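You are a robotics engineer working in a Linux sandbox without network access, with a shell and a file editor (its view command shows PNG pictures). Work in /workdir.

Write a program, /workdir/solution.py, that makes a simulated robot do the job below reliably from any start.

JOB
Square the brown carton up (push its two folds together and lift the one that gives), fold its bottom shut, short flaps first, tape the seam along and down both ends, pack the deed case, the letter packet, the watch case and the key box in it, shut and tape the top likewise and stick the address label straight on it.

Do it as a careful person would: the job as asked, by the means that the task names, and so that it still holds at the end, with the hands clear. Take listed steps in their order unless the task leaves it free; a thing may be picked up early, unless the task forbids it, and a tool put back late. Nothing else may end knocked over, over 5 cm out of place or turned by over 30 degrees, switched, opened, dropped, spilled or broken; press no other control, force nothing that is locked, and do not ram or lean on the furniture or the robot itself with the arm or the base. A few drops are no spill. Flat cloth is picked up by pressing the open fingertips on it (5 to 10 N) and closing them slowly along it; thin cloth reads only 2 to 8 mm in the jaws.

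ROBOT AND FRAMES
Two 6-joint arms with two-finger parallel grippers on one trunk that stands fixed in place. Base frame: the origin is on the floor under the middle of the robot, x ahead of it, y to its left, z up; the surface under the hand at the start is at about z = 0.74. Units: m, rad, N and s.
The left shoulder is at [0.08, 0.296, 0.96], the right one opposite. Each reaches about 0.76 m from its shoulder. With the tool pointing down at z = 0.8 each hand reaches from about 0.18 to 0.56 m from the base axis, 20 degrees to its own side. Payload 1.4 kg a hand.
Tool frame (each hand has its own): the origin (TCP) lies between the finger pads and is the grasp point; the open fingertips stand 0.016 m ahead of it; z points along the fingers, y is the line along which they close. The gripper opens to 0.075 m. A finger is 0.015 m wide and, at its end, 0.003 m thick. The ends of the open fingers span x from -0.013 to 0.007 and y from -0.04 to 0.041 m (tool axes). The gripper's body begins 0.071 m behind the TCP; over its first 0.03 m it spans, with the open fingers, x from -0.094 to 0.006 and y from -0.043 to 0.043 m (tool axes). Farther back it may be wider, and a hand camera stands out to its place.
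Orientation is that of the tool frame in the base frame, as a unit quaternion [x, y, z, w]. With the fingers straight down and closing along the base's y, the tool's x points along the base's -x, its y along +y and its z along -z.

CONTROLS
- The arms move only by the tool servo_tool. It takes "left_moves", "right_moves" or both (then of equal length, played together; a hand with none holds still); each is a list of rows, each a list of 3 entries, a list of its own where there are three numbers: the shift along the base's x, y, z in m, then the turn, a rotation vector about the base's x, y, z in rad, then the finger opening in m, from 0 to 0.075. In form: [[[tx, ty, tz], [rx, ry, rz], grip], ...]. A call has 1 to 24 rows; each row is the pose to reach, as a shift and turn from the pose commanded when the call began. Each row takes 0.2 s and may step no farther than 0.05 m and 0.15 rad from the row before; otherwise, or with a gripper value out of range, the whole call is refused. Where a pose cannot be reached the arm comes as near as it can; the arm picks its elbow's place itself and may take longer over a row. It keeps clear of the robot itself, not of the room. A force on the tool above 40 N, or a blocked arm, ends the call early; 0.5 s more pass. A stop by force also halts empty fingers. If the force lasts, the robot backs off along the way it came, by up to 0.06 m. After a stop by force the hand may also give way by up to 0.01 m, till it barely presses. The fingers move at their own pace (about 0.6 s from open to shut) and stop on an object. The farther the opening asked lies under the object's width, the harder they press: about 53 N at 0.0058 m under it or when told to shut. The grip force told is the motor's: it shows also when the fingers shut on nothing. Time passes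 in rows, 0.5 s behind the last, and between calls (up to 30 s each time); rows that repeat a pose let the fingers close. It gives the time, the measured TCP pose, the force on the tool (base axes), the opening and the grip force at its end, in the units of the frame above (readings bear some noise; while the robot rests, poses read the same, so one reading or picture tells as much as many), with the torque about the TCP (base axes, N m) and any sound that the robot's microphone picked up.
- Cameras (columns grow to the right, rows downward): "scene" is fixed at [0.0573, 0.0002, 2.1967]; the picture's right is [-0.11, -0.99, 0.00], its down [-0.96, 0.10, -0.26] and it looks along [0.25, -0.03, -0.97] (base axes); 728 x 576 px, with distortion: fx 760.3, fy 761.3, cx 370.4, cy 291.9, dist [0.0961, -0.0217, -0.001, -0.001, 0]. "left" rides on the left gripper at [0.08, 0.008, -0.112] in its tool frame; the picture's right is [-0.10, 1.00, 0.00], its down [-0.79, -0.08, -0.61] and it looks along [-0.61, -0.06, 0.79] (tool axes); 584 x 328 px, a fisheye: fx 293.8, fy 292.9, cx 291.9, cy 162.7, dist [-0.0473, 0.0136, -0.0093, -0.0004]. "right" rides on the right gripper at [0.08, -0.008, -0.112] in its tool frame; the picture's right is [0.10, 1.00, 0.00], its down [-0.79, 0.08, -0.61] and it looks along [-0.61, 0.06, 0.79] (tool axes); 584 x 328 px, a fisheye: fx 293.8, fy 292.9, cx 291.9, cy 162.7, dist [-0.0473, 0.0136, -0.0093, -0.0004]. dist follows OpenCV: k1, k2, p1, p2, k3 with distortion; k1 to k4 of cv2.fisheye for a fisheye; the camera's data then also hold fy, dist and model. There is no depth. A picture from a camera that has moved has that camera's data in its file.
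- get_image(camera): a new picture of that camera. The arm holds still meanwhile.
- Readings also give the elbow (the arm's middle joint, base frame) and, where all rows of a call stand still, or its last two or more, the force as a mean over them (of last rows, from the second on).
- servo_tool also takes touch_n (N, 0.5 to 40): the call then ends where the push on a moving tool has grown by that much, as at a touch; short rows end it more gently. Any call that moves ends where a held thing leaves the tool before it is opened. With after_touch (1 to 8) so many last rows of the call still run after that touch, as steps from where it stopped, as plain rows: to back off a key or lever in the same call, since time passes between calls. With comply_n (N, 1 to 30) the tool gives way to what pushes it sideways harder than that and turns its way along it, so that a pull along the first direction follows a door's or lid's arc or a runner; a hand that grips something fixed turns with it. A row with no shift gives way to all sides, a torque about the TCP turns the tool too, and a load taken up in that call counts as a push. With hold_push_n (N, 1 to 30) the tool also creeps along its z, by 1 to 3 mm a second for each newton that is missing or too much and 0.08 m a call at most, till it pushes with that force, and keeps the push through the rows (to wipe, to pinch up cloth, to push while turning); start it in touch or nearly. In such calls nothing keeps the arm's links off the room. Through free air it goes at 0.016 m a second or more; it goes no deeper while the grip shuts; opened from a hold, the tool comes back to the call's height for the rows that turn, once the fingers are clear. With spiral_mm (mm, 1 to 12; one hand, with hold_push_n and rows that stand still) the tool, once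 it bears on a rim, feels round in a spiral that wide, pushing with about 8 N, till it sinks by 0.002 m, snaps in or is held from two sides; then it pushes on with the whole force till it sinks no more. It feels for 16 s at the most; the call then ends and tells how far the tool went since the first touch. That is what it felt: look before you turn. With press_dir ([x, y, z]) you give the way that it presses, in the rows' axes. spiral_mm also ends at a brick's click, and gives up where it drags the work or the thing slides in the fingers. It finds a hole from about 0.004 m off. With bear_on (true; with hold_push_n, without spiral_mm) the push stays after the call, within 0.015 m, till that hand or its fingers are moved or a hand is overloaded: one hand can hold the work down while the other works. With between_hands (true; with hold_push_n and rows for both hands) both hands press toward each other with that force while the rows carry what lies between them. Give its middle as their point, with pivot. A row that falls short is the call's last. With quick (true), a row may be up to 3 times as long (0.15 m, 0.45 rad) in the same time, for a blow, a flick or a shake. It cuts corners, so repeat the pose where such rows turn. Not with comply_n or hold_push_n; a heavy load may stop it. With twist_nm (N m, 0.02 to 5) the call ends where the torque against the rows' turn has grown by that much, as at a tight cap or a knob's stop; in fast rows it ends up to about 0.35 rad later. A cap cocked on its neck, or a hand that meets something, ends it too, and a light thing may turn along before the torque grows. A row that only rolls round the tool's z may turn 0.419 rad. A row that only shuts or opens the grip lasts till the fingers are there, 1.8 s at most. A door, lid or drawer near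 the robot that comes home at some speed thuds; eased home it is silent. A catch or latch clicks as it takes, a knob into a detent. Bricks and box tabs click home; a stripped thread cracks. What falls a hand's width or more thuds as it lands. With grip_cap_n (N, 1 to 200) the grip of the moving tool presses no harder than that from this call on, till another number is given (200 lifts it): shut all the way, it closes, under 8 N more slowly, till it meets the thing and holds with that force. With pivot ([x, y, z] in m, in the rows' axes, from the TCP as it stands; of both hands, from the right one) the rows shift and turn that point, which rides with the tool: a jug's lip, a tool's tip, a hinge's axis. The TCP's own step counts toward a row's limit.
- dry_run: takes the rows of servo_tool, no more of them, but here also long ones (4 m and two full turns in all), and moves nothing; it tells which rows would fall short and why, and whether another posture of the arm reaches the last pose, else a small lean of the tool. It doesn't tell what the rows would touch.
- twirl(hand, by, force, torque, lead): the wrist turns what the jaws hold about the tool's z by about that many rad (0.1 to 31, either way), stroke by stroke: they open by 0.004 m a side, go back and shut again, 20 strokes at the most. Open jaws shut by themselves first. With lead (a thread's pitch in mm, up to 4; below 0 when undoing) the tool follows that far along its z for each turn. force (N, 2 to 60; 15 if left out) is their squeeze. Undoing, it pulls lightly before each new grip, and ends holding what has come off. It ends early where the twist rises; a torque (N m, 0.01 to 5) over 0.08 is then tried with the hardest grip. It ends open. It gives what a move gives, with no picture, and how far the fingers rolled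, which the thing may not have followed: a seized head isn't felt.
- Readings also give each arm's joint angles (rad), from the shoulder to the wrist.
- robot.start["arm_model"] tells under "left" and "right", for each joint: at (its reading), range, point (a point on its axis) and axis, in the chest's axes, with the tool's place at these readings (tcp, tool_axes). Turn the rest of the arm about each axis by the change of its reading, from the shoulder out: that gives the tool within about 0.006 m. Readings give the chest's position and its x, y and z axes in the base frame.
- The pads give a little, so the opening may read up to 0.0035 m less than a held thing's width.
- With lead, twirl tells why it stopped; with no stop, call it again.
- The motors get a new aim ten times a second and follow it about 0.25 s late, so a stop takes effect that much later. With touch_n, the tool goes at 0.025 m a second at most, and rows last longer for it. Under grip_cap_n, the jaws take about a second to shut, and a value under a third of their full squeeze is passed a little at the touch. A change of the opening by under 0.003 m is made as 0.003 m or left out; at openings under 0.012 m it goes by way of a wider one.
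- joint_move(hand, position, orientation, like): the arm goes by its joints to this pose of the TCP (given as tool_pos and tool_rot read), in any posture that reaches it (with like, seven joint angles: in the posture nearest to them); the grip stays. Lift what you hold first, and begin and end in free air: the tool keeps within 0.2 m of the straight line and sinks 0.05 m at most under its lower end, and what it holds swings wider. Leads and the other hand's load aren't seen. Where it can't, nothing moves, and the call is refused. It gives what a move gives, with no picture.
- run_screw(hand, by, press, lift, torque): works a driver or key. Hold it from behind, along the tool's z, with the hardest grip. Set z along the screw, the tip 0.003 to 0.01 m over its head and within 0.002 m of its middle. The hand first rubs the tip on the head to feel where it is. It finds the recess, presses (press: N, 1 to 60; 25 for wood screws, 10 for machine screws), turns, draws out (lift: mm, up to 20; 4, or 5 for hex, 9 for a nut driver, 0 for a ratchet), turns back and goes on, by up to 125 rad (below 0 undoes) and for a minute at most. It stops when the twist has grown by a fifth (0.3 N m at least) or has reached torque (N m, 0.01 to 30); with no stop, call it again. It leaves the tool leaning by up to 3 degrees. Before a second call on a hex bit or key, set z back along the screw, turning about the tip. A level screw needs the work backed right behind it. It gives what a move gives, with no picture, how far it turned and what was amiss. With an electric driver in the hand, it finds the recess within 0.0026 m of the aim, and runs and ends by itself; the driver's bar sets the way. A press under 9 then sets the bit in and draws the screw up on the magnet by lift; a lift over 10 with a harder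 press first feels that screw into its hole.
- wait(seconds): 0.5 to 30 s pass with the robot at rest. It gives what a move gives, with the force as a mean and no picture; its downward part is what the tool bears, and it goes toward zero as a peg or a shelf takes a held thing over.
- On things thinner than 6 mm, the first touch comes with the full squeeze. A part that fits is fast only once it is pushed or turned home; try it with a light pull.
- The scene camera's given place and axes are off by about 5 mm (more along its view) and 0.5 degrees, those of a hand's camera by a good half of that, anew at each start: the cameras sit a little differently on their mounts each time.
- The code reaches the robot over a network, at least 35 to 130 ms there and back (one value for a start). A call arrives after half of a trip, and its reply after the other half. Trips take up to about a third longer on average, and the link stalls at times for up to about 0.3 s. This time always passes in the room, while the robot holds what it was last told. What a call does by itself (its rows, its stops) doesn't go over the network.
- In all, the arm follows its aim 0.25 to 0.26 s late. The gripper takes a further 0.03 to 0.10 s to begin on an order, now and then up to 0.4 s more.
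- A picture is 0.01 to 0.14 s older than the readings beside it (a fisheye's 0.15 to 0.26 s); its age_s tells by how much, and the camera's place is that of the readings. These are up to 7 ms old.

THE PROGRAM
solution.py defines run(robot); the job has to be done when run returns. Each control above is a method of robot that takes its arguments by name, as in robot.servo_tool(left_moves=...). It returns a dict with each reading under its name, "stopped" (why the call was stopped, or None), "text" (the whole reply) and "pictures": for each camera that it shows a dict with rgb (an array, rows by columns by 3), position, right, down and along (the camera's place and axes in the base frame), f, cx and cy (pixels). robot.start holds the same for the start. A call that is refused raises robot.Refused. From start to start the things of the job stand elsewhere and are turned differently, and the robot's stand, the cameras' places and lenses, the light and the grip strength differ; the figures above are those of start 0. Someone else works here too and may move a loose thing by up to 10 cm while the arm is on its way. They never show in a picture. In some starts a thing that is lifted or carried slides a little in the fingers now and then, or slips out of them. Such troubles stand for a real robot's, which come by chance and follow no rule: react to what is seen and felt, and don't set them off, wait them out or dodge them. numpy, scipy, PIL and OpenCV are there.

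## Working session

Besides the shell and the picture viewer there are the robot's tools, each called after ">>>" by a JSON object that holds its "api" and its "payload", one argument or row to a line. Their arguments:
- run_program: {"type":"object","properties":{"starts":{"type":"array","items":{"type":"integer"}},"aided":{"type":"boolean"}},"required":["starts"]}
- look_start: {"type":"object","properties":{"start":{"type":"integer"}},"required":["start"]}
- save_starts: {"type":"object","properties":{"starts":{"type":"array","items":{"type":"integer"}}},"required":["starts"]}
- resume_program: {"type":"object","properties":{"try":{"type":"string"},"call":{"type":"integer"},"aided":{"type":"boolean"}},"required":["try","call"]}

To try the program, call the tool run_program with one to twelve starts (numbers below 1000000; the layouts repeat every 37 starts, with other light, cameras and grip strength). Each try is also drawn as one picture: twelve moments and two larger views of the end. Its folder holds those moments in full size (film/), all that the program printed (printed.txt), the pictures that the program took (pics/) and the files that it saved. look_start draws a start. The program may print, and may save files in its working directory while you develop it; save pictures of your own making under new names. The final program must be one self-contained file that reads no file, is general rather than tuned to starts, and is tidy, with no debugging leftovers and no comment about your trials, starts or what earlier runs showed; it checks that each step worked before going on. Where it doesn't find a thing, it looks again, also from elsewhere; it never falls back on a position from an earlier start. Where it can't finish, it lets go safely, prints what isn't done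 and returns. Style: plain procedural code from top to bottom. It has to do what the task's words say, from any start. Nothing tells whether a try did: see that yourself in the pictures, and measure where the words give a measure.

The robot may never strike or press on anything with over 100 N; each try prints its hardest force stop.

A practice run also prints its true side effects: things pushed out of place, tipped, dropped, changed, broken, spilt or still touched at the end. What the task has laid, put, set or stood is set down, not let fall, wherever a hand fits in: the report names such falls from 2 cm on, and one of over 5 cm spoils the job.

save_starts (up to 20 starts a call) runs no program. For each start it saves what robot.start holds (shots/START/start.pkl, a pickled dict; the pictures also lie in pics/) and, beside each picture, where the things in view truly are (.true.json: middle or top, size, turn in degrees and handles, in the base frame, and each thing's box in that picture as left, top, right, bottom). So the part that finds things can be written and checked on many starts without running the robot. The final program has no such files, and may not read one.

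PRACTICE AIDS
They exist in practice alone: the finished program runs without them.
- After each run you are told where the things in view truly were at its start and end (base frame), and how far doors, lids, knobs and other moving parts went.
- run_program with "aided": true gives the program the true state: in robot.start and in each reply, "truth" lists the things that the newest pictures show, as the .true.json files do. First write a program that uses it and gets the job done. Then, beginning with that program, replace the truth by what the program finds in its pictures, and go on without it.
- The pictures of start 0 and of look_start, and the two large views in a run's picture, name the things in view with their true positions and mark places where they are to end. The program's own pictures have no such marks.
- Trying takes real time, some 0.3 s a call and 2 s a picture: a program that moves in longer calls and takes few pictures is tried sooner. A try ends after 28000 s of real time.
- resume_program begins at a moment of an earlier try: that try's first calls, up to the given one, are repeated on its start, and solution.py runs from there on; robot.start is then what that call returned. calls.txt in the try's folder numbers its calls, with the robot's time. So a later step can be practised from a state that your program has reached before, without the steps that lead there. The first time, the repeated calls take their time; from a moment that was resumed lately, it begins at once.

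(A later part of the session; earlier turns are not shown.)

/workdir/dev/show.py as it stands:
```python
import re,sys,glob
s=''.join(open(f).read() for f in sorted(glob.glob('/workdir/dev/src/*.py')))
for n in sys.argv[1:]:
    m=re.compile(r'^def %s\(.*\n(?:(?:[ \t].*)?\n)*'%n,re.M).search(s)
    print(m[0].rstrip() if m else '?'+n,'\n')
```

>>> {"api": "run_program", "payload": {
  "starts": [167,176,177,179,180,181,182,183],
  "aided": true
}}

```text
start 167: the program ran to its end; ended at 699 s after 435 calls; force stops 0; side effects: none; picture: runs/160_start167/film.png
truly, at the start (base frame, m): brown carton middle [0.45, 0.122, 0.742], turned -94.0 degrees; deed case middle [0.489, -0.445, 0.758], turned 113.0 degrees; brown carton inside top [0.405, 0.125, 0.823], turned -94.0 degrees; letter packet middle [0.308, 0.481, 0.752], turned 110.0 degrees; watch case middle [0.425, 0.538, 0.756], turned -101.0 degrees; key box middle [0.429, 0.348, 0.753], turned 77.0 degrees; address label middle [0.54, 0.38, 0.815], turned -90.0 degrees; brown carton back bottom flap middle [0.348, -0.031, 0.751], turned to 0.0 degrees (shut 90.0, open 0.0); brown carton back wall middle [0.439, -0.037, 0.751], turned to 178.0 degrees (shut 90.0, open 0.0); brown carton front bottom flap middle [0.359, 0.128, 0.742], turned to 0.0 degrees (shut 90.0, open 0.0); brown carton left bottom flap middle [0.365, 0.168, 0.748], turned to 0.0 degrees (shut 90.0, open 0.0); brown carton back top flap middle [0.53, -0.043, 0.751], turned to 0.0 degrees (shut 90.0, open 0.0); brown carton left wall middle [0.453, 0.162, 0.748], turned to 2.0 degrees (shut 90.0, open 0.0); label feeder middle [0.566, 0.38, 0.777], turned -90.0 degrees; red tape gun middle [0.454,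 -0.248, 0.769], turned 5.0 degrees; brown carton front top flap middle [0.541, 0.116, 0.742], turned to 0.0 degrees (shut 90.0, open 0.0)
truly, at the end (base frame, m): brown carton middle [0.32, -0.002, 0.792], turned 90.0 degrees; deed case middle [0.439, 0.036, 0.765], turned -91.0 degrees; letter packet middle [0.371, -0.004, 0.759], turned -90.0 degrees; watch case middle [0.372, -0.002, 0.788], turned 91.0 degrees; key box middle [0.435, 0.0, 0.796], turned 88.0 degrees; address label middle [0.54, 0.38, 0.815], turned -90.0 degrees; red tape gun middle [0.339, -0.498, 0.769], turned 29.0 degrees
truly, parts that move: brown carton back bottom flap turns from 90 (shut) to 0 (open) degrees: 0 at the start, -2.8 to 90.3 on the way, 90.3 at the end; brown carton back wall turns from 90 (shut) to 0 (open) degrees: 178 at the start, 87.7 to 178 on the way, 91.1 at the end; brown carton front bottom flap turns from 90 (shut) to 0 (open) degrees: 0 at the start, -0.5 to 90.3 on the way, 90.2 at the end; brown carton left bottom flap turns from 90 (shut) to 0 (open) degrees: 0 at the start, -11 to 99.8 on the way, 90 at the end; brown carton back top flap turns from 90 (shut) to 0 (open) degrees: 0 at the start, 0 to 2.1 on the way, 0.9 at the end; brown carton left wall turns from 90 (shut) to 0 (open) degrees: 2 at the start, 2 to 92.3 on the way, 88.9 at the end; brown carton front top flap turns from 90 (shut) to 0 (open) degrees: 0 at the start, -4.2 to 2.9 on the way, 0.2 at the end; brown carton left top flap turns from 90 (shut) to 0 (open) degrees: 0 at the start, -0.9 to 0 on the way, -0.9 at the end
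  !! t512 pack_one the deed case is gone pack_one:2039 take_good:1870 expect:964
  !! t649 pack_one a thing has slipped out of the left hand pack_one:2043 send:240
FAILED t698 TypeError("'NoneType' object is not subscriptable") body:5 steps:243 pack:2054 share_of:555 through:547 camera_pose:490

start 176: the program ran to its end; ended at 774 s after 481 calls; force stops 1, the hardest at 48 N; side effects: none; picture: runs/160_start176/film.png
truly, at the start (base frame, m): brown carton middle [0.361, 0.074, 0.742], turned -87.0 degrees; deed case middle [0.459, -0.481, 0.758], turned 10.0 degrees; brown carton inside top [0.316, 0.072, 0.823], turned -87.0 degrees; letter packet middle [0.352, 0.297, 0.752], turned -90.0 degrees; watch case middle [0.445, 0.295, 0.756], turned 8.0 degrees; key box middle [0.356, 0.493, 0.753], turned 20.0 degrees; address label middle [0.609, 0.31, 0.815], turned -59.0 degrees; brown carton back bottom flap middle [0.277, -0.09, 0.751], turned to 0.0 degrees (shut 90.0, open 0.0); brown carton front bottom flap middle [0.269, 0.069, 0.742], turned to 0.0 degrees (shut 90.0, open 0.0); brown carton back wall middle [0.368, -0.086, 0.751], turned to 178.0 degrees (shut 90.0, open 0.0); brown carton left bottom flap middle [0.271, 0.11, 0.748], turned to 0.0 degrees (shut 90.0, open 0.0); brown carton right bottom flap middle [0.283, -0.13, 0.745], turned to -0.0 degrees (shut 90.0, open 0.0); brown carton left wall middle [0.359, 0.114, 0.748], turned to 2.0 degrees (shut 90.0, open 0.0); brown carton right wall middle [0.37, -0.126, 0.745], turned to 2.0 degrees (shut 90.0, open 0.0); brown carton back top flap middle [0.46, -0.081, 0.751], turned to 0.0 degrees (shut 90.0, open 0.0); brown carton front top flap middle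 [0.452, 0.078, 0.742], turned to 0.0 degrees (shut 90.0, open 0.0)
truly, at the end (base frame, m): brown carton middle [0.305, 0.002, 0.792], turned 90.0 degrees; deed case middle [0.425, 0.029, 0.765], turned 90.0 degrees; watch case middle [0.354, -0.001, 0.788], turned -88.0 degrees; key box middle [0.418, 0.006, 0.796], turned -88.0 degrees; address label middle [0.609, 0.31, 0.815], turned -59.0 degrees; red tape gun middle [0.307, -0.416, 0.769], turned 45.0 degrees
truly, parts that move: brown carton back bottom flap turns from 90 (shut) to 0 (open) degrees: 0 at the start, -2.9 to 90.3 on the way, 90.3 at the end; brown carton front bottom flap turns from 90 (shut) to 0 (open) degrees: 0 at the start, -0.7 to 90.3 on the way, 90.2 at the end; brown carton back wall turns from 90 (shut) to 0 (open) degrees: 178 at the start, 87.7 to 178 on the way, 91.7 at the end; brown carton left bottom flap turns from 90 (shut) to 0 (open) degrees: 0 at the start, -10.9 to 95.9 on the way, 89.9 at the end; brown carton right bottom flap turns from 90 (shut) to 0 (open) degrees: -0 at the start, -0.3 to 172 on the way, 90 at the end; brown carton left wall turns from 90 (shut) to 0 (open) degrees: 2 at the start, 2 to 92.3 on the way, 88.3 at the end; brown carton right wall turns from 90 (shut) to 0 (open) degrees: 2 at the start, 2 to 92.3 on the way, 88.3 at the end; brown carton back top flap turns from 90 (shut) to 0 (open) degrees: 0 at the start, 0 to 3.4 on the way, 0.3 at the end
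  !! t575 pack_one stopped in row 4 (left hand): the force on the tool passed its limit at 48 N (the readings are from after the stop); the commanded pose is no
  !! t684 pack_one a thing has slipped out of the left hand pack_one:2043 send:240
FAILED t773 TypeError("'NoneType' object is not subscriptable") body:5 steps:243 pack:2054 share_of:555 through:547 camera_pose:490

start 177: the program ran to its end; ended at 733 s after 444 calls; force stops 0; side effects: none; picture: runs/160_start177/film.png
truly, at the start (base frame, m): deed case middle [0.414, -0.56, 0.758], turned -30.0 degrees; brown carton inside top [0.405, 0.057, 0.823], turned -99.0 degrees; letter packet middle [0.244, 0.286, 0.752], turned -177.0 degrees; watch case middle [0.307, 0.44, 0.756], turned -130.0 degrees; key box middle [0.439, 0.398, 0.753], turned 62.0 degrees; address label middle [0.49, 0.28, 0.815], turned -90.0 degrees; red tape gun middle [0.404, -0.348, 0.769], turned 5.0 degrees; brown carton right bottom flap middle [0.333, -0.134, 0.745], turned to -0.0 degrees (shut 90.0, open 0.0); brown carton right wall middle [0.419, -0.147, 0.745], turned to 2.0 degrees (shut 90.0, open 0.0); brown carton back bottom flap middle [0.335, -0.094, 0.751], turned to 0.0 degrees (shut 90.0, open 0.0); brown carton back wall middle [0.425, -0.107, 0.751], turned to 178.0 degrees (shut 90.0, open 0.0); brown carton back top flap middle [0.515, -0.121, 0.751], turned to 0.0 degrees (shut 90.0, open 0.0); label feeder middle [0.516, 0.28, 0.777], turned -90.0 degrees
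truly, at the end (base frame, m): brown carton middle [0.318, -0.001, 0.792], turned 89.0 degrees; deed case middle [0.438, 0.028, 0.765], turned 89.0 degrees; letter packet middle [0.37, -0.007, 0.759], turned 90.0 degrees; watch case middle [0.37, 0.0, 0.788], turned 90.0 degrees; key box middle [0.434, -0.002, 0.796], turned -92.0 degrees; address label middle [0.49, 0.28, 0.815], turned -90.0 degrees; red tape gun middle [0.308, -0.5, 0.769], turned 28.0 degrees
truly, parts that move: brown carton right bottom flap turns from 90 (shut) to 0 (open) degrees: -0 at the start, -0 to 171.3 on the way, 90 at the end; brown carton right wall turns from 90 (shut) to 0 (open) degrees: 2 at the start, 2 to 92.8 on the way, 88.4 at the end; brown carton back bottom flap turns from 90 (shut) to 0 (open) degrees: 0 at the start, -2.9 to 90.3 on the way, 90.3 at the end; brown carton back wall turns from 90 (shut) to 0 (open) degrees: 178 at the start, 87.2 to 178 on the way, 91.6 at the end; brown carton back top flap turns from 90 (shut) to 0 (open) degrees: 0 at the start, 0 to 1.4 on the way, 0.3 at the end; brown carton left bottom flap turns from 90 (shut) to 0 (open) degrees: 0 at the start, -11 to 94.6 on the way, 90 at the end; brown carton left top flap turns from 90 (shut) to 0 (open) degrees: 0 at the start, -0.9 to 0 on the way, -0.9 at the end; brown carton left wall turns from 90 (shut) to 0 (open) degrees: 2 at the start, 2 to 92.8 on the way, 88.4 at the end
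FAILED t733 TypeError("'NoneType' object is not subscriptable") body:5 steps:243 pack:2054 share_of:555 through:547 camera_pose:490

start 179: the program ran to its end; ended at 906 s after 567 calls; force stops 0; side effects: none; picture: runs/160_start179/film.png
truly, at the start (base frame, m): brown carton middle [0.43, 0.099, 0.742], turned -89.0 degrees; deed case middle [0.529, -0.448, 0.758], turned 170.0 degrees; brown carton inside top [0.385, 0.099, 0.823], turned -89.0 degrees; letter packet middle [0.374, 0.316, 0.752], turned -35.0 degrees; watch case middle [0.446, 0.451, 0.756], turned 118.0 degrees; key box middle [0.599, 0.451, 0.753], turned 61.0 degrees; address label middle [0.614, 0.31, 0.815], turned -95.0 degrees; brown carton back bottom flap middle [0.342, -0.062, 0.751], turned to 0.0 degrees (shut 90.0, open 0.0); brown carton right bottom flap middle [0.346, -0.102, 0.745], turned to -0.0 degrees (shut 90.0, open 0.0); brown carton front bottom flap middle [0.339, 0.098, 0.742], turned to 0.0 degrees (shut 90.0, open 0.0); brown carton back wall middle [0.433, -0.06, 0.751], turned to 178.0 degrees (shut 90.0, open 0.0); brown carton left bottom flap middle [0.342, 0.138, 0.748], turned to 0.0 degrees (shut 90.0, open 0.0); brown carton right wall middle [0.434, -0.101, 0.745], turned to 2.0 degrees (shut 90.0, open 0.0); brown carton left wall middle [0.429, 0.14, 0.748], turned to 2.0 degrees (shut 90.0, open 0.0); brown carton back top flap middle [0.524, -0.059, 0.751], turned to 0.0 degrees (shut 90.0, open 0.0); brown carton right top flap middle [0.521, -0.099, 0.745], turned to -0.0 degrees (shut 90.0, open 0.0)
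truly, at the end (base frame, m): brown carton middle [0.336, 0.004, 0.871], turned -92.0 degrees; deed case middle [0.549, -0.52, 0.758], turned -169.0 degrees; brown carton inside top [0.417, 0.001, 0.916], turned -92.0 degrees; letter packet middle [0.374, 0.321, 0.752], turned -32.0 degrees; watch case middle [0.446, 0.451, 0.756], turned 118.0 degrees; key box middle [0.599, 0.451, 0.753], turned 61.0 degrees; address label middle [0.614, 0.31, 0.815], turned -95.0 degrees; brown carton right wall middle [0.413, -0.123, 0.871], turned to 88.6 degrees (shut 90.0, open 0.0); brown carton right bottom flap middle [0.415, -0.083, 0.912], turned to 98.6 degrees (shut 90.0, open 0.0); brown carton right top flap middle [0.413, -0.122, 0.784], turned to 0.6 degrees (shut 90.0, open 0.0); brown carton back bottom flap middle [0.458, -0.004, 0.922], turned to 90.3 degrees (shut 90.0, open 0.0); brown carton front bottom flap middle [0.376, 0.002, 0.922], turned to 90.3 degrees (shut 90.0, open 0.0); brown carton back wall middle [0.499, -0.006, 0.871], turned to 91.4 degrees (shut 90.0, open 0.0); brown carton back top flap middle [0.498, -0.006, 0.78], turned to 1.7 degrees (shut 90.0, open 0.0); brown carton front top flap middle [0.336, 0.004, 0.78], turned to 0.0 degrees (shut 90.0, open 0.0); red tape gun middle [0.44, -0.432, 0.769], turned 50.0 degrees
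truly, parts that move: brown carton back bottom flap turns from 90 (shut) to 0 (open) degrees: 0 at the start, -2.8 to 90.3 on the way, 90.3 at the end; brown carton right bottom flap turns from 90 (shut) to 0 (open) degrees: -0 at the start, -0 to 172 on the way, 98.6 at the end; brown carton front bottom flap turns from 90 (shut) to 0 (open) degrees: 0 at the start, -0.4 to 90.3 on the way, 90.3 at the end; brown carton back wall turns from 90 (shut) to 0 (open) degrees: 178 at the start, 87.4 to 178 on the way, 91.4 at the end; brown carton left bottom flap turns from 90 (shut) to 0 (open) degrees: 0 at the start, -11.4 to 96 on the way, 90 at the end; brown carton right wall turns from 90 (shut) to 0 (open) degrees: 2 at the start, 2 to 92.6 on the way, 88.6 at the end; brown carton left wall turns from 90 (shut) to 0 (open) degrees: 2 at the start, 2 to 92.6 on the way, 88.6 at the end; brown carton back top flap turns from 90 (shut) to 0 (open) degrees: 0 at the start, 0 to 2.7 on the way, 1.7 at the end
  !! t609 tape_once the tape does not lie as it should tape_once:1780
  !! t696 tape_once the tape does not lie as it should tape_once:1780
  !! t781 tape_once the tape does not lie as it should tape_once:1780
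  !! t812 tape_once a thing has slipped out of the right hand tape_once:1774 travel:391 send:240
  !! t906 tape_once the tape does not lie as it should tape_once:1780
FAILED t906 Trouble('the tape does not lie as it should') body:5 steps:243 tape_seam:1786 tape_once:1780

start 180: the program ran to its end; ended at 700 s after 428 calls; force stops 1, the hardest at 45 N; side effects: none; picture: runs/160_start180/film.png
truly, at the start (base frame, m): brown carton middle [0.325, 0.071, 0.742], turned -73.0 degrees; deed case middle [0.371, -0.458, 0.758], turned 150.0 degrees; brown carton inside top [0.282, 0.058, 0.823], turned -73.0 degrees; letter packet middle [0.298, 0.364, 0.752], turned 19.0 degrees; watch case middle [0.323, 0.508, 0.756], turned -39.0 degrees; key box middle [0.346, 0.272, 0.753], turned -16.0 degrees; address label middle [0.528, 0.332, 0.815], turned -84.0 degrees; brown carton front bottom flap middle [0.238, 0.044, 0.742], turned to 0.0 degrees (shut 90.0, open 0.0); brown carton left bottom flap middle [0.229, 0.084, 0.748], turned to 0.0 degrees (shut 90.0, open 0.0); brown carton left wall middle [0.313, 0.11, 0.748], turned to 2.0 degrees (shut 90.0, open 0.0); brown carton back bottom flap middle [0.284, -0.108, 0.751], turned to 0.0 degrees (shut 90.0, open 0.0); brown carton back wall middle [0.372, -0.082, 0.751], turned to 178.0 degrees (shut 90.0, open 0.0); brown carton front top flap middle [0.412, 0.098, 0.742], turned to 0.0 degrees (shut 90.0, open 0.0); brown carton left top flap middle [0.397, 0.135, 0.748], turned to 0.0 degrees (shut 90.0, open 0.0); brown carton back top flap middle [0.459, -0.055, 0.751], turned to 0.0 degrees (shut 90.0, open 0.0); label feeder middle [0.553, 0.335, 0.777], turned -84.0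 degrees
truly, at the end (base frame, m): brown carton middle [0.313, -0.001, 0.792], turned 89.0 degrees; deed case middle [0.43, 0.03, 0.765], turned -91.0 degrees; letter packet middle [0.364, -0.008, 0.759], turned -94.0 degrees; watch case middle [0.363, -0.002, 0.788], turned 90.0 degrees; key box middle [0.429, -0.001, 0.796], turned -90.0 degrees; address label middle [0.528, 0.332, 0.815], turned -84.0 degrees
truly, parts that move: brown carton front bottom flap turns from 90 (shut) to 0 (open) degrees: 0 at the start, -0.5 to 90.3 on the way, 90.2 at the end; brown carton left bottom flap turns from 90 (shut) to 0 (open) degrees: 0 at the start, -11.6 to 97.1 on the way, 89.9 at the end; brown carton left wall turns from 90 (shut) to 0 (open) degrees: 2 at the start, 2 to 92.8 on the way, 88.8 at the end; brown carton back bottom flap turns from 90 (shut) to 0 (open) degrees: 0 at the start, -3.1 to 90.3 on the way, 90.2 at the end; brown carton back wall turns from 90 (shut) to 0 (open) degrees: 178 at the start, 87.2 to 178 on the way, 91.2 at the end; brown carton front top flap turns from 90 (shut) to 0 (open) degrees: 0 at the start, -3.1 to 2.2 on the way, 1 at the end; brown carton left top flap turns from 90 (shut) to 0 (open) degrees: 0 at the start, -1.2 to 0 on the way, -0.5 at the end; brown carton back top flap turns from 90 (shut) to 0 (open) degrees: 0 at the start, -1.3 to 3.6 on the way, -0.1 at the end
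  !! t257 tape_once the gun has been moved tape_once:1772 move_gun:1734 shift_gun:1713 take_gun:1495 expect:969
  !! t402 tape_once the gun has been moved tape_once:1772 move_gun:1734 shift_gun:1713 take_gun:1495 expect:969
  !! t418 tape_once the gun has been moved tape_once:1772 move_gun:1734 shift_gun:1713 take_gun:1495 expect:969
  !! t544 pack_one stopped in row 4 (right hand): the force on the tool passed its limit at 45 N (the readings are from after the stop); the commanded pose is n
FAILED t699 TypeError("'NoneType' object is not subscriptable") body:5 steps:243 pack:2054 share_of:555 through:547 camera_pose:490

start 181: the program ran to its end; ended at 1565 s after 979 calls; force stops 0; side effects: none; picture: runs/160_start181/film.png
truly, at the start (base frame, m): deed case middle [0.365, -0.515, 0.758], turned -4.0 degrees; brown carton inside top [0.41, -0.041, 0.823], turned -87.0 degrees; letter packet middle [0.32, 0.181, 0.752], turned -67.0 degrees; watch case middle [0.349, 0.323, 0.756], turned 85.0 degrees; key box middle [0.429, 0.205, 0.753], turned -80.0 degrees; address label middle [0.57, 0.212, 0.815], turned -104.0 degrees; brown carton left bottom flap middle [0.365, -0.004, 0.748], turned to 0.0 degrees (shut 90.0, open 0.0); brown carton front bottom flap middle [0.363, -0.044, 0.742], turned to 0.0 degrees (shut 90.0, open 0.0); brown carton left wall middle [0.452, 0.002, 0.748], turned to 2.0 degrees (shut 90.0, open 0.0); brown carton right bottom flap middle [0.379, -0.243, 0.745], turned to -0.0 degrees (shut 90.0, open 0.0); brown carton back bottom flap middle [0.373, -0.203, 0.751], turned to 0.0 degrees (shut 90.0, open 0.0); brown carton left top flap middle [0.539, 0.007, 0.748], turned to 0.0 degrees (shut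 90.0, open 0.0); red tape gun middle [0.533, -0.388, 0.769], turned -2.0 degrees; label feeder middle [0.596, 0.206, 0.777], turned -104.0 degrees; brown carton front top flap middle [0.545, -0.033, 0.742], turned to 0.0 degrees (shut 90.0, open 0.0); brown carton back wall middle [0.464, -0.198, 0.751], turned to 178.0 degrees (shut 90.0, open 0.0)
truly, at the end (base frame, m): brown carton middle [0.311, 0.005, 0.792], turned 88.0 degrees; deed case middle [0.431, 0.029, 0.765], turned 87.0 degrees; letter packet middle [0.364, -0.005, 0.759], turned -91.0 degrees; watch case middle [0.364, 0.003, 0.788], turned 89.0 degrees; key box middle [0.429, -0.003, 0.796], turned 88.0 degrees; address label middle [0.57, 0.212, 0.815], turned -104.0 degrees; red tape gun middle [0.346, -0.656, 0.769], turned 25.0 degrees
truly, parts that move: brown carton left bottom flap turns from 90 (shut) to 0 (open) degrees: 0 at the start, -11.1 to 95.4 on the way, 90 at the end; brown carton front bottom flap turns from 90 (shut) to 0 (open) degrees: 0 at the start, -0.5 to 90.3 on the way, 90.2 at the end; brown carton left wall turns from 90 (shut) to 0 (open) degrees: 2 at the start, 2 to 92.3 on the way, 87.6 at the end; brown carton right bottom flap turns from 90 (shut) to 0 (open) degrees: -0 at the start, -0 to 172 on the way, 90 at the end; brown carton back bottom flap turns from 90 (shut) to 0 (open) degrees: 0 at the start, -2.8 to 90.3 on the way, 90.3 at the end; brown carton left top flap turns from 90 (shut) to 0 (open) degrees: 0 at the start, -0.9 to 0 on the way, -0.8 at the end; brown carton front top flap turns from 90 (shut) to 0 (open) degrees: 0 at the start, -1.7 to 1.6 on the way, 1.1 at the end; brown carton back wall turns from 90 (shut) to 0 (open) degrees: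 178 at the start, 87.7 to 178 on the way, 92.4 at the end
  !! t640 move_gun the gun does not lie where it was put move_gun:1737
  !! t762 move_gun the gun does not lie where it was put move_gun:1737
  !! t1058 tape_once a thing has slipped out of the right hand tape_once:1774 travel:391 send:240
  !! t1238 tape_once the gun does not lie where it was put tape_once:1772 move_gun:1737
  !! t1409 pack_one a thing has slipped out of the right hand pack_one:2043 send:240
FAILED t1565 TypeError("'NoneType' object is not subscriptable") body:5 steps:243 pack:2054 share_of:555 through:547 camera_pose:490

start 182: the program ran to its end; ended at 713 s after 411 calls; force stops 0; side effects: none; picture: runs/160_start182/film.png
truly, at the start (base frame, m): deed case middle [0.542, -0.434, 0.758], turned 176.0 degrees; brown carton inside top [0.43, 0.09, 0.823], turned -90.0 degrees; letter packet middle [0.37, 0.304, 0.752], turned -16.0 degrees; watch case middle [0.486, 0.479, 0.756], turned -139.0 degrees; key box middle [0.658, 0.178, 0.753], turned -114.0 degrees; address label middle [0.59, 0.33, 0.815], turned -90.0 degrees; brown carton back bottom flap middle [0.384, -0.07, 0.751], turned to 0.0 degrees (shut 90.0, open 0.0); brown carton front bottom flap middle [0.384, 0.09, 0.742], turned to 0.0 degrees (shut 90.0, open 0.0); brown carton left bottom flap middle [0.388, 0.13, 0.748], turned to 0.0 degrees (shut 90.0, open 0.0); brown carton back wall middle [0.475, -0.07, 0.751], turned to 178.0 degrees (shut 90.0, open 0.0); brown carton left wall middle [0.475, 0.13, 0.748], turned to 2.0 degrees (shut 90.0, open 0.0); brown carton back top flap middle [0.566, -0.07, 0.751], turned to 0.0 degrees (shut 90.0, open 0.0); brown carton front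 top flap middle [0.566, 0.09, 0.742], turned to 0.0 degrees (shut 90.0, open 0.0); brown carton left top flap middle [0.562, 0.13, 0.748], turned to 0.0 degrees (shut 90.0, open 0.0); red tape gun middle [0.504, -0.298, 0.769], turned 5.0 degrees; label feeder middle [0.616, 0.33, 0.777], turned -90.0 degrees
truly, at the end (base frame, m): brown carton middle [0.314, -0.001, 0.792], turned 90.0 degrees; deed case middle [0.434, 0.029, 0.765], turned -90.0 degrees; letter packet middle [0.367, -0.007, 0.759], turned -89.0 degrees; watch case middle [0.367, -0.001, 0.788], turned 90.0 degrees; key box middle [0.433, -0.003, 0.796], turned 90.0 degrees; address label middle [0.59, 0.33, 0.815], turned -90.0 degrees; red tape gun middle [0.352, -0.549, 0.769], turned 44.0 degrees
truly, parts that move: brown carton back bottom flap turns from 90 (shut) to 0 (open) degrees: 0 at the start, -2.7 to 90.3 on the way, 90.3 at the end; brown carton front bottom flap turns from 90 (shut) to 0 (open) degrees: 0 at the start, -0.7 to 90.3 on the way, 90.2 at the end; brown carton left bottom flap turns from 90 (shut) to 0 (open) degrees: 0 at the start, -11.1 to 97 on the way, 89.9 at the end; brown carton back wall turns from 90 (shut) to 0 (open) degrees: 178 at the start, 87.3 to 178 on the way, 91.6 at the end; brown carton left wall turns from 90 (shut) to 0 (open) degrees: 2 at the start, 2 to 92.7 on the way, 88.4 at the end; brown carton back top flap turns from 90 (shut) to 0 (open) degrees: 0 at the start, -0.5 to 1.9 on the way, -0.5 at the end; brown carton front top flap turns from 90 (shut) to 0 (open) degrees: 0 at the start, -3.7 to 2.4 on the way, 1 at the end; brown carton left top flap turns from 90 (shut) to 0 (open) degrees: 0 at the start, -0.9 to 0 on the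 way, -0.8 at the end
FAILED t713 TypeError("'NoneType' object is not subscriptable") body:5 steps:243 pack:2054 share_of:555 through:547 camera_pose:490

start 183: the program ran to its end; ended at 458 s after 338 calls; force stops 0; side effects: cp gun on the floor; picture: runs/160_start183/film.png
truly, at the start (base frame, m): brown carton middle [0.425, -0.01, 0.742], turned -90.0 degrees; deed case middle [0.458, -0.566, 0.758], turned 143.0 degrees; brown carton inside top [0.38, -0.01, 0.823], turned -90.0 degrees; letter packet middle [0.309, 0.277, 0.752], turned -116.0 degrees; watch case middle [0.428, 0.403, 0.756], turned -21.0 degrees; key box middle [0.417, 0.224, 0.753], turned -23.0 degrees; address label middle [0.54, 0.23, 0.815], turned -90.0 degrees; brown carton back bottom flap middle [0.334, -0.17, 0.751], turned to 0.0 degrees (shut 90.0, open 0.0); brown carton back wall middle [0.425, -0.17, 0.751], turned to 178.0 degrees (shut 90.0, open 0.0); brown carton front bottom flap middle [0.334, -0.01, 0.742], turned to 0.0 degrees (shut 90.0, open 0.0); brown carton left bottom flap middle [0.338, 0.03, 0.748], turned to 0.0 degrees (shut 90.0, open 0.0); brown carton left wall middle [0.425, 0.03, 0.748], turned to 2.0 degrees (shut 90.0, open 0.0); brown carton back top flap middle [0.516, -0.17, 0.751], turned to 0.0 degrees (shut 90.0, open 0.0); label feeder middle [0.566, 0.23, 0.777], turned -90.0 degrees; brown carton left top flap middle [0.512, 0.03, 0.748], turned to 0.0 degrees (shut 90.0, open 0.0); brown carton front top flap middle [0.516, -0.01, 0.742], turned to 0.0 degrees (shut 90.0, open 0.0)
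truly, at the end (base frame, m): brown carton middle [0.425, -0.01, 0.742], turned -90.0 degrees; deed case middle [0.458, -0.566, 0.758], turned 143.0 degrees; brown carton inside top [0.38, -0.01, 0.823], turned -90.0 degrees; letter packet middle [0.309, 0.277, 0.752], turned -116.0 degrees; watch case middle [0.428, 0.403, 0.756], turned -21.0 degrees; key box middle [0.425, 0.299, 0.753], turned -91.0 degrees; address label middle [0.54, 0.23, 0.815], turned -90.0 degrees; brown carton back top flap middle [0.516, -0.17, 0.751], turned to 0.0 degrees (shut 90.0, open 0.0); brown carton back wall middle [0.425, -0.17, 0.751], turned to 178.0 degrees (shut 90.0, open 0.0); brown carton front top flap middle [0.516, -0.01, 0.742], turned to 0.0 degrees (shut 90.0, open 0.0); leaflet middle [0.804, -0.1, 0.873], turned -90.0 degrees; brown carton left top flap middle [0.512, 0.03, 0.748], turned to 0.0 degrees (shut 90.0, open 0.0); brown carton left wall middle [0.425, 0.03, 0.748], turned to 2.0 degrees (shut 90.0, open 0.0); brown carton back bottom flap middle [0.334, -0.17, 0.751], turned to 0.0 degrees (shut 90.0, open 0.0); brown carton front bottom flap middle [0.334, -0.01, 0.742], turned to 0.0 degrees (shut 90.0, open 0.0); brown carton left bottom flap middle [0.338, 0.03, 0.748], turned to 0.0 degrees (shut 90.0, open 0.0)
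truly, parts that move: brown carton back bottom flap turns from 90 (shut) to 0 (open) degrees: 0 at the start, 0 to 0 on the way, 0 at the end; brown carton back wall turns from 90 (shut) to 0 (open) degrees: 178 at the start, 178 to 178 on the way, 178 at the end; brown carton front bottom flap turns from 90 (shut) to 0 (open) degrees: 0 at the start, 0 to 0 on the way, 0 at the end; brown carton left bottom flap turns from 90 (shut) to 0 (open) degrees: 0 at the start, 0 to 0 on the way, 0 at the end; brown carton left wall turns from 90 (shut) to 0 (open) degrees: 2 at the start, 2 to 2 on the way, 2 at the end; brown carton back top flap turns from 90 (shut) to 0 (open) degrees: 0 at the start, 0 to 0 on the way, 0 at the end; brown carton left top flap turns from 90 (shut) to 0 (open) degrees: 0 at the start, 0 to 0 on the way, 0 at the end; brown carton front top flap turns from 90 (shut) to 0 (open) degrees: 0 at the start, 0 to 0 on the way, 0 at the end
  !! t240 move_gun the gun is not to be found move_gun:1728 locate:953
  !! t295 move_gun the gun is not to be found move_gun:1728 locate:953
  !! t349 move_gun the gun is not to be found move_gun:1728 locate:953
  !! t404 move_gun the gun is not to be found move_gun:1728 locate:953
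  !! t457 move_gun the gun is not to be found move_gun:1728 locate:953
FAILED t457 Trouble('the gun is not to be found') body:5 steps:243 make_room:2234 move_gun:1728 locate:953
```

```bash
cd /workdir; sed -n 2039,2045p /tmp/job.py; echo == 183; grep -v "find gun .* None" runs/160_start183/log.txt | sed -n '/# make_room/,$p' | head -24 | cut -c1-190; for s in 167 176 180 181; do echo == $s; sed -n '/# pack/,$p' runs/160_start$s/log.txt | grep -B3 -A4 'STOP' | cut -c1-210; done
```

```text
    take_good(hand, name, grip)
    poses = packing_poses(hand, name, spot_of("carton"), grip)
    travel({hand: poses[0]}, 0.7)
    expect_carton()
    move({hand: poses[1:3]})
    expect_carton()
    put_good(hand, name, poses[2:])
== 183
# make_room t81
  find key box scene [ 0.407  0.221 -0.409] 1.00 err (array([-10.,  -3.]), 0)
  take key box l [ 0.407  0.221 -0.409] [0.   0.45 0.   0.   0.  ] room 0.017 
  find key box left [ 0.407  0.225 -0.399] 0.76 err (array([-10.,   1.]), 0)
   ends [(419, 0), (259, 49)] True
  aside key box [ 0.407  0.221 -0.407] [ 0.415  0.3   -1.587]
  find gun scene [ 0.445 -0.397  0.133] 0.71 err (array([-9.,  1.]), 3)
  find gun right [ 0.449 -0.405  0.087] 0.54 err (array([-5., -7.]), 0)
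  find gun scene [ 0.245 -0.674  1.04 ] 0.93 err (array([-32.,   7.]), 37)
   WARN {('r', 'gun'): (-0.017, 10, 22)} :1730 right_gun:1680 nudge_gun:1648 swing_gun:1633 drag:1157
   NOTE t139 heard: thud
  !! t185 move_gun the gun is not to be found move_gun:1728 locate:953
  !! t240 move_gun the gun is not to be found move_gun:1728 locate:953
  !! t295 move_gun the gun is not to be found move_gun:1728 locate:953
  !! t349 move_gun the gun is not to be found move_gun:1728 locate:953
  !! t404 move_gun the gun is not to be found move_gun:1728 locate:953
  !! t457 move_gun the gun is not to be found move_gun:1728 locate:953
FAILED t457 Trouble('the gun is not to be found') body:5 steps:243 make_room:2234 move_gun:1728 locate:953
end C [0.425, -0.01, 0.742] yaw -90.0 tilt 0 | I [0.38, -0.01, 0.823] | lewa 2
== 167
  find key box left [0.422 0.351 1.363] 0.69 err (array([-7.,  3.]), 1)
   ends [(343, 0), (514, 0)] True
  carton t648 90 [ 0.395  0.002 -0.005] 0.99 [  0.724   0.866   8.787 200.   ] true None lb 90 rb 90 bb 90
   STOP t649 row 3 (left hand): the held thing left the tool y:5 pack:2053 pack_one:2043 send:229 l* [  0. -19.  66.] F[-0.5, -0.2, -0.6]<-[-1.1, 0.3, -1.7] r [ 1. -1.  1.] F[1.5, -0.4, 0.1]<-[1.1, -0.3, -0.5]
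  !! t649 pack_one a thing has slipped out of the left hand pack_one:2043 send:240
  share scene green 0.00
  find key box scene [0.403 0.244 1.323] 0.96 err (array([-7.,  1.]), 0)
  carton t662 90 [ 0.395  0.002 -0.004] 0.99 [  0.712   0.839   8.924 200.   ] true None
== 176
  carton t564 90 [0.394 0.004 0.014] 0.82 [  1.089   1.482  10.784 200.   ] true None
  take letter packet l [ 0.337  0.355 -1.608] [3.142 0.2   0.016 0.    0.   ] room 0.019 
  find letter packet left [ 0.335  0.352 -1.599] 0.63 err (array([3., 0.]), -1)
   STOP t575 row 4 (left hand):  48 N  ack_one:2039 take_good:1873 send:229 l* [  1.   4. -44.] F[-0.6, 0.5, 5.6]<-[0.8, -0.4, 0.8] r [0. 1. 1.] F[0.4, -0.6, -0.2]<-[0.9, -1.0, 0.4]
  !! t575 pack_one stopped in row 4 (left hand): the force on the tool passed its limit at 48 N (the readings are from after the stop); the commanded pose is now the mea pack_one:2039 take_good:1873 send:243
  find letter packet scene None  err False
  find letter packet scene None  err False
  find letter packet left [0.362 0.306 1.529] 0.62 err (array([1., 2.]), -1)
--
  find watch case left [0.451 0.295 0.135] 0.81 err (array([6., 0.]), 0)
   ends [(570, 0), (356, 0)] True
  carton t682 90 [0.39  0.004 0.012] 0.82 [  0.967   1.391   9.558 200.   ] true None lb 90 rb 90 fb 90 bb 90
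   STOP t684 row 7 (left hand): the held thing left the tool y:5 pack:2053 pack_one:2043 send:229 l* [ -3. -83. 140.] F[1.3, -1.1, 1.1]<-[0.5, -0.4, -1.7] r [ 1. -1.  0.] F[0.6, -1.5, 0.8]<-[0.0, -0.1, 0.1]
   NOTE t684 heard: thud
  !! t684 pack_one a thing has slipped out of the left hand pack_one:2043 send:240
  share scene blue 0.00
  find watch case scene None  err False
== 180
  carton t535 90 [ 0.394  0.001 -0.005] 0.97 [  0.517   0.598   6.473 200.   ] true ([0.396, -0.002, 0.748], 89.0)
  take deed case r [ 0.373 -0.456 -0.514] [ 0.     0.2   -0.007  0.     0.   ] room 0.019 
  find deed case right [ 0.371 -0.463 -0.514] 1.00 err (array([-0., -5.]), 1)
   STOP t544 row 4 (right hand):  45 N  ack_one:2039 take_good:1873 send:229 l [-0. -0. -1.] F[0.4, 0.3, -0.4]<-[0.6, 1.4, 0.5] r* [  3.  -4. -43.] F[0.9, 0.7, 5.3]<-[-0.6, -0.5, 0.6]
  !! t544 pack_one stopped in row 4 (right hand): the force on the tool passed its limit at 45 N (the readings are from after the stop); the commanded pose is now the me pack_one:2039 take_good:1873 send:243
  find deed case scene [ 0.384 -0.509 -0.479] 0.98 err (array([2., 3.]), 1)
  find deed case scene [ 0.385 -0.509 -0.476] 1.00 err (array([3., 3.]), 1)
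  carton t554 90 [ 0.394  0.001 -0.005] 0.98 [  0.514   0.595   6.387 200.   ] true ([0.396, -0.002, 0.748], 89.0)
== 181
  find deed case right [ 0.342 -0.509  0.189] 0.70 err (array([ 1., -7.]), 1)
   ends [(612, 0), (170, 0)] True
  carton t1406 90 [ 0.392 -0.002 -0.033] 0.90 [  0.501   0.718   6.889 200.   ] true ([0.392, 0.002, 0.748], 88.0) lb 90 fb 90 bb 90 ft 1
   STOP t1409 row 8 (right hand): the held thing left the tool y:5 pack:2053 pack_one:2043 send:229 l [ 1.  1. -4.] F[-0.6, 0.3, 0.4]<-[-0.7, 0.2, -0.5] r* [ -1.  95. 141.] F[-1.0, -0.6, -0.9]<-[-0.4, 0.3, -0.6
   NOTE t1409 heard: thud
  !! t1409 pack_one a thing has slipped out of the right hand pack_one:2043 send:240
  share scene wine 0.00
  find deed case scene [ 0.46  -0.26   1.341] 1.00 err (array([-0., -3.]), 0)
```

```bash
cd /workdir && python3 dev/at.py 160_start183 118 145 3 0.8; grep -v "carton t" runs/160_start181/log.txt | sed -n '/# make_room/,/# square_up/p' | cut -c1-130 | head -60
```

```text
104 104
104_scene 130 | 110_scene 142 | 112_scene 143 | # make_room t80
  find deed case scene [ 0.367 -0.517 -0.057] 1.00 err (array([ 2., -2.]), 1)
  take deed case r [ 0.367 -0.517 -0.057] [0 0 0 0 0] room 0.020 
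  find deed case right None  err False
  find deed case scene None  err False
  !! t91 <lambda> the deed case is gone put_aside:1998 take_good:1870 expect:964
  find deed case scene [ 0.367 -0.516 -0.05 ] 1.00 err (array([ 2., -1.]), 1)
  find deed case scene [ 0.367 -0.517 -0.057] 1.00 err (array([ 2., -2.]), 1)
  take deed case r [ 0.367 -0.517 -0.057] [0 0 0 0 0] room 0.020 
  find deed case right [ 0.365 -0.524 -0.059] 0.65 err (array([-0., -9.]), 1)
   ends [(531, 0), (199, 0)] True
  aside deed case [ 0.367 -0.517 -0.057] [ 0.34  -0.525 -0.057]
  find letter packet scene [ 0.32   0.174 -1.163] 0.93 err (array([-0., -7.]), 0)
  take letter packet l [ 0.32   0.174 -1.163] [0 0 0 0 0] room 0.020 
  find letter packet left [0.319 0.179 1.977] 0.75 err (array([-1., -2.]), 0)
   ends [(479, 0), (251, 0)] True
  aside letter packet [0.32  0.174 1.98 ] [ 0.44   0.35  -1.163]
  find key box scene [ 0.427  0.199 -1.386] 0.99 err (array([-2., -6.]), 1)
  take key box l [ 0.427  0.199 -1.386] [ 0.     0.45  -0.015  0.     0.   ] room 0.018 
  find key box left [ 0.429  0.203 -1.378] 0.74 err (array([-0., -2.]), 1)
   ends [(341, 0), (217, 34)] True
  aside key box [ 0.427  0.199 -1.379] [ 0.54   0.35  -1.386]
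  find gun scene [ 0.537 -0.39  -0.025] 0.78 err None
  find gun right [ 0.539 -0.397 -0.032] 0.56 err (array([ 6., -9.]), 0)
  find gun scene [ 0.328 -0.641  1.007] 0.81 err (array([-18.,  12.]), 35)
   WARN {('r', 'gun'): (-0.016, 10, 22)} :1730 right_gun:1680 nudge_gun:1648 swing_gun:1633 drag:1157
  find gun scene [ 0.34  -0.639  0.093] 0.78 err (array([ 6., -0.]), 0)
  find gun right [ 0.345 -0.645  0.117] 0.59 err (array([11., -6.]), 2)
  find gun scene [ 0.325 -0.642  1.021] 0.82 err (array([-18.,  11.]), 35)
   WARN {('r', 'gun'): (-0.016, 10, 22)} :1730 right_gun:1680 nudge_gun:1648 swing_gun:1633 drag:1157
  find gun scene [ 0.337 -0.64   0.108] 0.76 err (array([5., 0.]), 0)
  find gun right [ 0.343 -0.646  0.131] 0.57 err (array([11., -6.]), 2)
  find gun scene [ 0.324 -0.642  1.023] 0.82 err (array([-18.,  12.]), 36)
   WARN {('r', 'gun'): (-0.016, 10, 22)} :1730 right_gun:1680 nudge_gun:1648 swing_gun:1633 drag:1157
  find gun scene [ 0.336 -0.64   0.107] 0.76 err (array([ 5., -0.]), 0)
  find gun right [ 0.34  -0.647  0.122] 0.56 err (array([ 9., -7.]), 1)
  !! t290 move_gun the gun does not lie where it was put move_gun:1737
  find gun scene [ 0.325 -0.642  1.004] 0.77 err (array([-17.,  13.]), 36)
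   WARN {('r', 'gun'): (-0.016, 10, 22)} :1730 right_gun:1680 nudge_gun:1648 swing_gun:1633 drag:1157
  find gun scene [ 0.337 -0.641  0.09 ] 0.79 err (array([6., 0.]), 1)
  find gun right [ 0.34  -0.648  0.101] 0.54 err (array([ 9., -7.]), 2)
  find gun scene [ 0.326 -0.642  1.013] 0.81 err (array([-18.,  12.]), 35)
   WARN {('r', 'gun'): (-0.016, 10, 22)} :1730 right_gun:1680 nudge_gun:1648 swing_gun:1633 drag:1157
  find gun scene [ 0.338 -0.639  0.096] 0.79 err (array([ 6., -0.]), 1)
  find gun right [ 0.344 -0.645  0.122] 0.59 err (array([12., -6.]), 2)
  find gun scene [ 0.324 -0.641  1.017] 0.82 err (array([-18.,  12.]), 35)
   WARN {('r', 'gun'): (-0.016, 10, 22)} :1730 right_gun:1680 nudge_gun:1648 swing_gun:1633 drag:1157
  find gun scene [ 0.336 -0.64   0.114] 0.77 err (array([5., 0.]), 1)
  find gun right [ 0.34  -0.647  0.125] 0.54 err (array([ 9., -7.]), 1)
  find gun scene [ 0.324 -0.642  1.013] 0.82 err (array([-18.,  13.]), 35)
   WARN {('r', 'gun'): (-0.016, 10, 22)} :1730 right_gun:1680 nudge_gun:1648 swing_gun:1633 drag:1157
  !! t404 move_gun the gun does not lie where it was put move_gun:1737
  find gun scene [ 0.336 -0.641  0.112] 0.76 err (array([ 5., -0.]), 0)
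  find gun right [ 0.339 -0.649  0.112] 0.59 err (array([ 8., -8.]), 0)
  find gun scene [ 0.324 -0.641  1.008] 0.81 err (array([-18.,  13.]), 35)
   WARN {('r', 'gun'): (-0.016, 10, 22)} :1730 right_gun:1680 nudge_gun:1648 swing_gun:1633 drag:1157
  find gun scene [ 0.336 -0.64   0.107] 0.75 err (array([5., 0.]), 0)
  find gun right [ 0.343 -0.646  0.131] 0.55 err (array([12., -6.]), 2)
  find gun scene [ 0.325 -0.642  1.003] 0.81 err (array([-17.,  13.]), 35)
   WARN {('r', 'gun'): (-0.016, 10, 22)} :1730 right_gun:1680 nudge_gun:1648 swing_gun:1633 drag:1157
```

View /workdir/v/a.png

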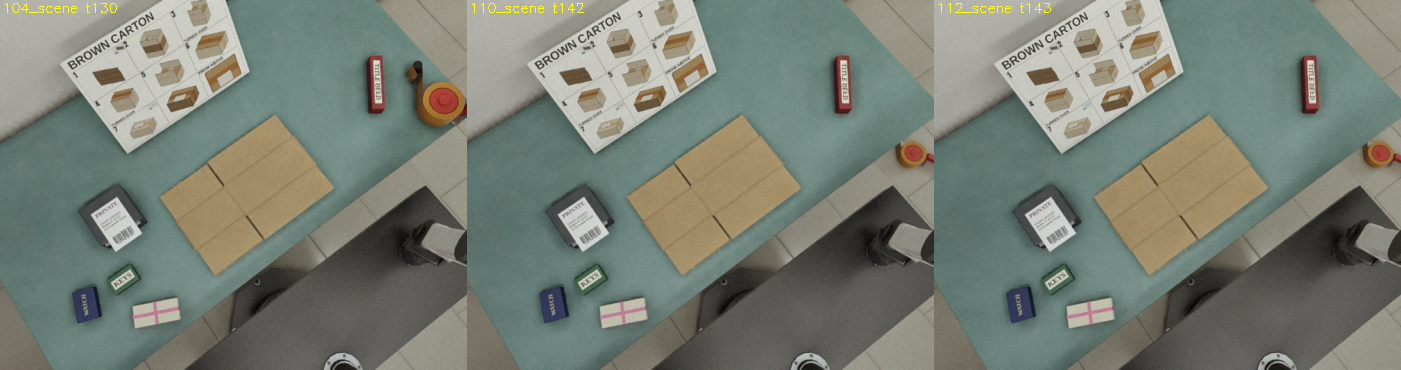

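```bash
cd /workdir && sed -n '/# tape1/,$p' runs/160_start179/log.txt | head -48 | cut -c1-150; python3 dev/show.py tape_on_end viewing_pose quarters_tipped; grep -B4 "gun has been moved" runs/160_start180/log.txt | cut -c1-120
```

```text
# tape1 t316
  carton t317 88 [ 0.411  0.002 -0.033] 1.00 [ 0.533  0.957  5.062 19.884] true ([0.416, 0.001, 0.916], -92.0) lb 90 rb 99 fb 90 bb 90 lt -1
  find gun scene [ 0.43  -0.436  0.856] 0.74 err None
  find gun right [ 0.424 -0.433  0.88 ] 0.63 err (array([-10.,   2.]), 2)
  grip (array([ 0.197, -0.035,  0.001, -0.002]), np.float64(0.9192256341789052), 1498)
  roll (-0.148, -0.052) err 2 0 3 true x  [-0.7, -0.6, -4.7] False
  roll (-0.135, -0.052) err 4 -0 5 true x  [-0.1, -7.2, -3.3] True
  roll (-0.135, -0.014) err 4 1 5 true x  [-0.2, -5.5, -5.0] True
  grip (array([ 0.196, -0.035, -0.   , -0.001]), np.float64(0.9350828729281768), 1448)
  roll (-0.103, 0.012) err -4 -3 -4 true x  [0.0, 0.0, 6.5] True
  roll (-0.012, 0.012) err -0 -3 -0 true x  [0.2, -1.2, 4.5] True
  roll (0.105, 0.012) err 1 5 2 true x  [-0.1, -2.0, 4.2] True
   NOTE t369 heard: snap
  carton t383 90 [ 0.412 -0.003 -0.038] 1.00 [  0.647   1.948   7.245 200.   ] true ([0.417, 0.001, 0.916], -92.0) rb 99
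  share right tape 1.00
  share scene tape 0.00
  !! t387 tape_once the tape does not lie as it should tape_once:1780
  carton t392 90 [ 0.413  0.003 -0.044] 0.91 [  0.726   1.887  10.183 200.   ] true ([0.417, 0.001, 0.916], -92.0) rb 99 fb 90 bb 90 bt 2
  share right tape 1.00
  share scene tape 0.00
  carton t394 90 [ 0.413  0.003 -0.04 ] 0.91 [  0.713   1.993  10.032 200.   ] true ([0.417, 0.001, 0.916], -92.0) lb 90 rb 99 fb 90 bb 90 bt 2
  carton t400 90 [ 0.413  0.003 -0.042] 0.93 [  0.73   2.02  10.12 200.  ] true ([0.417, 0.001, 0.916], -92.0) lb 90 rb 99 fb 90 bb 90 lt -1
  carton t404 87 [ 0.413  0.    -0.04 ] 0.87 [ 0.736  2.02   9.987 32.693] true ([0.417, 0.001, 0.916], -92.0) lb 90 rb 99 fb 90 bb 90 lt -1
  find gun scene [ 0.43  -0.434  0.885] 0.79 err None
  find gun scene [ 0.43  -0.434  0.886] 0.72 err None
  find gun right [ 0.425 -0.437  0.87 ] 0.79 err (array([-10.,  -5.]), 0)
  grip (array([ 0.195, -0.041, -0.   , -0.002]), np.float64(0.8809005083514887), 1377)
  roll (-0.148, -0.052) err 2 2 3 true x  [0.4, -0.9, -4.3] False
  roll (-0.135, -0.052) err 4 1 6 true x  [-0.5, -8.1, -4.9] True
  roll (-0.135, -0.014) err 4 1 3 true x  [0.5, -6.2, -5.3] True
  grip (array([ 0.195, -0.041, -0.001, -0.002]), np.float64(0.8846153846153846), 1378)
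  roll (-0.103, 0.012) err -3 -2 -3 true x  [-1.0, -0.6, 4.9] True
  roll (-0.012, 0.012) err 0 -1 0 true x  [-1.5, -2.5, 5.0] True
  roll (0.105, 0.012) err 1 4 2 true x  [-0.9, -1.7, 5.6] True
   NOTE t456 heard: snap
   STOP t459 row 13 (right hand): the held thing left the tool 607 put_gun:1520 travel:391 send:229 l [-0. -0. -0.] F[0.3, -0.7, 0.3]<-[-0.3, 0.2, -0.
   NOTE t459 heard: thud
  !! t459 tape_once a thing has slipped out of the right hand tape_once:1778 lay_gun_down:1607 put_gun:1520 travel:391 send:240
  find gun scene [ 0.441 -0.349  1.255] 0.55 err (array([-35.,  12.]), 0)
  find gun right [ 0.435 -0.351  1.243] 0.80 err (array([-41.,  10.]), -1)
  find gun scene [ 0.566 -0.405 -0.008] 0.81 err None
  find gun right [ 0.563 -0.408 -0.018] 0.56 err (array([-6., -8.]), -1)
  find gun scene [ 0.429 -0.436  0.867] 0.74 err (array([-5., -2.]), 1)
  carton t524 90 [ 0.412  0.002 -0.031] 0.99 [  0.475   0.984   5.061 200.   ] true ([0.417, 0.001, 0.916], -92.0)
  share right tape 1.00
  share scene tape 0.00
  carton t529 90 [ 0.412  0.003 -0.038] 0.92 [  0.701   1.78    9.934 200.   ] true ([0.417, 0.001, 0.916], -92.0) lb 90 rb 99 fb 90 bb 90 bt 2
  carton t535 90 [ 0.413  0.003 -0.041] 0.92 [  0.727   1.814  10.113 200.   ] true ([0.417, 0.001, 0.916], -92.0) lb 90 rb 99 fb 90 bb 90 lt -1
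def tape_on_end(x, z):
    """Whether the right hand's camera sees tape at this place of the end wall on its side."""
    middle, axes = top_of(z)
    target = middle + axes @ [x, -HALF[1], 0]
    view = look_from("right", [target + [back, -0.16, up] for up in (0.13, 0.18, 0.23) for back in (0, -0.05, -0.1)], target)
    return bool(view) and share_of(view, "tape", target, axes @ rot([np.pi / 2, 0, 0]), 0.012) > 0.5 

def viewing_pose(hand, eyes, target, twist=0.0, raised=0.2):
    """A free pose with the hand's camera at one of the eyes and the target clear of the fingers, or None."""
    s = SIDE[hand]
    mount = axes_from([-0.61, -0.06 * s, 0.79], np.array([-0.1 * s, 1, 0]))
    beside = balls_now(other_hand(hand))
    for eye in np.array(eyes, float):
        choices = []
        for roll in np.arange(0, 2 * np.pi, 0.15):
            axes = axes_from(target - eye, unit([0.3, 0.5, 0.1])) @ yawed(roll) @ rot([-raised, 0, 0]) @ mount.T
            pose = (eye - axes @ [0.08, 0.008 * s, -0.112], axes)
            if reach_margin(hand, pose) > 0.12:
                choices.append((abs(joints_for(hand, pose)[5] - twist), roll, pose))
        for _, _, pose in sorted(choices):
            if gaps(hand, pose, beside, opening=OPEN).min() > 0.025:
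                return pose
    return None 

def quarters_tipped(expected):
    """Looks by how many quarter turns the carton has gone over, from bottom up to upright."""
    for quarters in sorted(range(3), key=lambda quarters: abs(quarters - expected)):
        body, tape = TIPPED[quarters]
        if find_carton(body) and tape_on_end(*tape):
            return quarters
    park()
    raise Trouble("it is not to be seen how the carton lies") 

  find gun scene None  err False
  find gun scene [ 0.519 -0.471  0.632] 0.52 err None
  find gun scene [ 0.519 -0.471  0.63 ] 0.57 err None
  find gun right [ 0.528 -0.489  0.827] 0.63 err (array([ 3., -4.]), -1)
  !! t257 tape_once the gun has been moved tape_once:1772 move_gun:1734 shift_gun:1713 take_gun:1495 expect:969
--
  find gun scene [ 0.522 -0.469  0.657] 0.45 err None
  find gun scene [ 0.523 -0.469  0.647] 0.45 err None
  find gun scene [ 0.523 -0.469  0.648] 0.45 err None
  find gun right [ 0.532 -0.487  0.845] 0.54 err (array([ 3., -3.]), -1)
  !! t402 tape_once the gun has been moved tape_once:1772 move_gun:1734 shift_gun:1713 take_gun:1495 expect:969
  carton t408 88 [0.409 0.    3.174] 0.97 [ 0.717  1.262  9.13  25.99 ] true ([0.411, -0.004, 0.916], 91.0) lb 90 rb 99 
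  find gun scene [ 0.523 -0.469  0.647] 0.46 err None
  find gun right None  err False
  find gun scene [ 0.53  -0.477  0.885] 0.76 err (array([1., 7.]), 2)
  !! t418 tape_once the gun has been moved tape_once:1772 move_gun:1734 shift_gun:1713 take_gun:1495 expect:969
```

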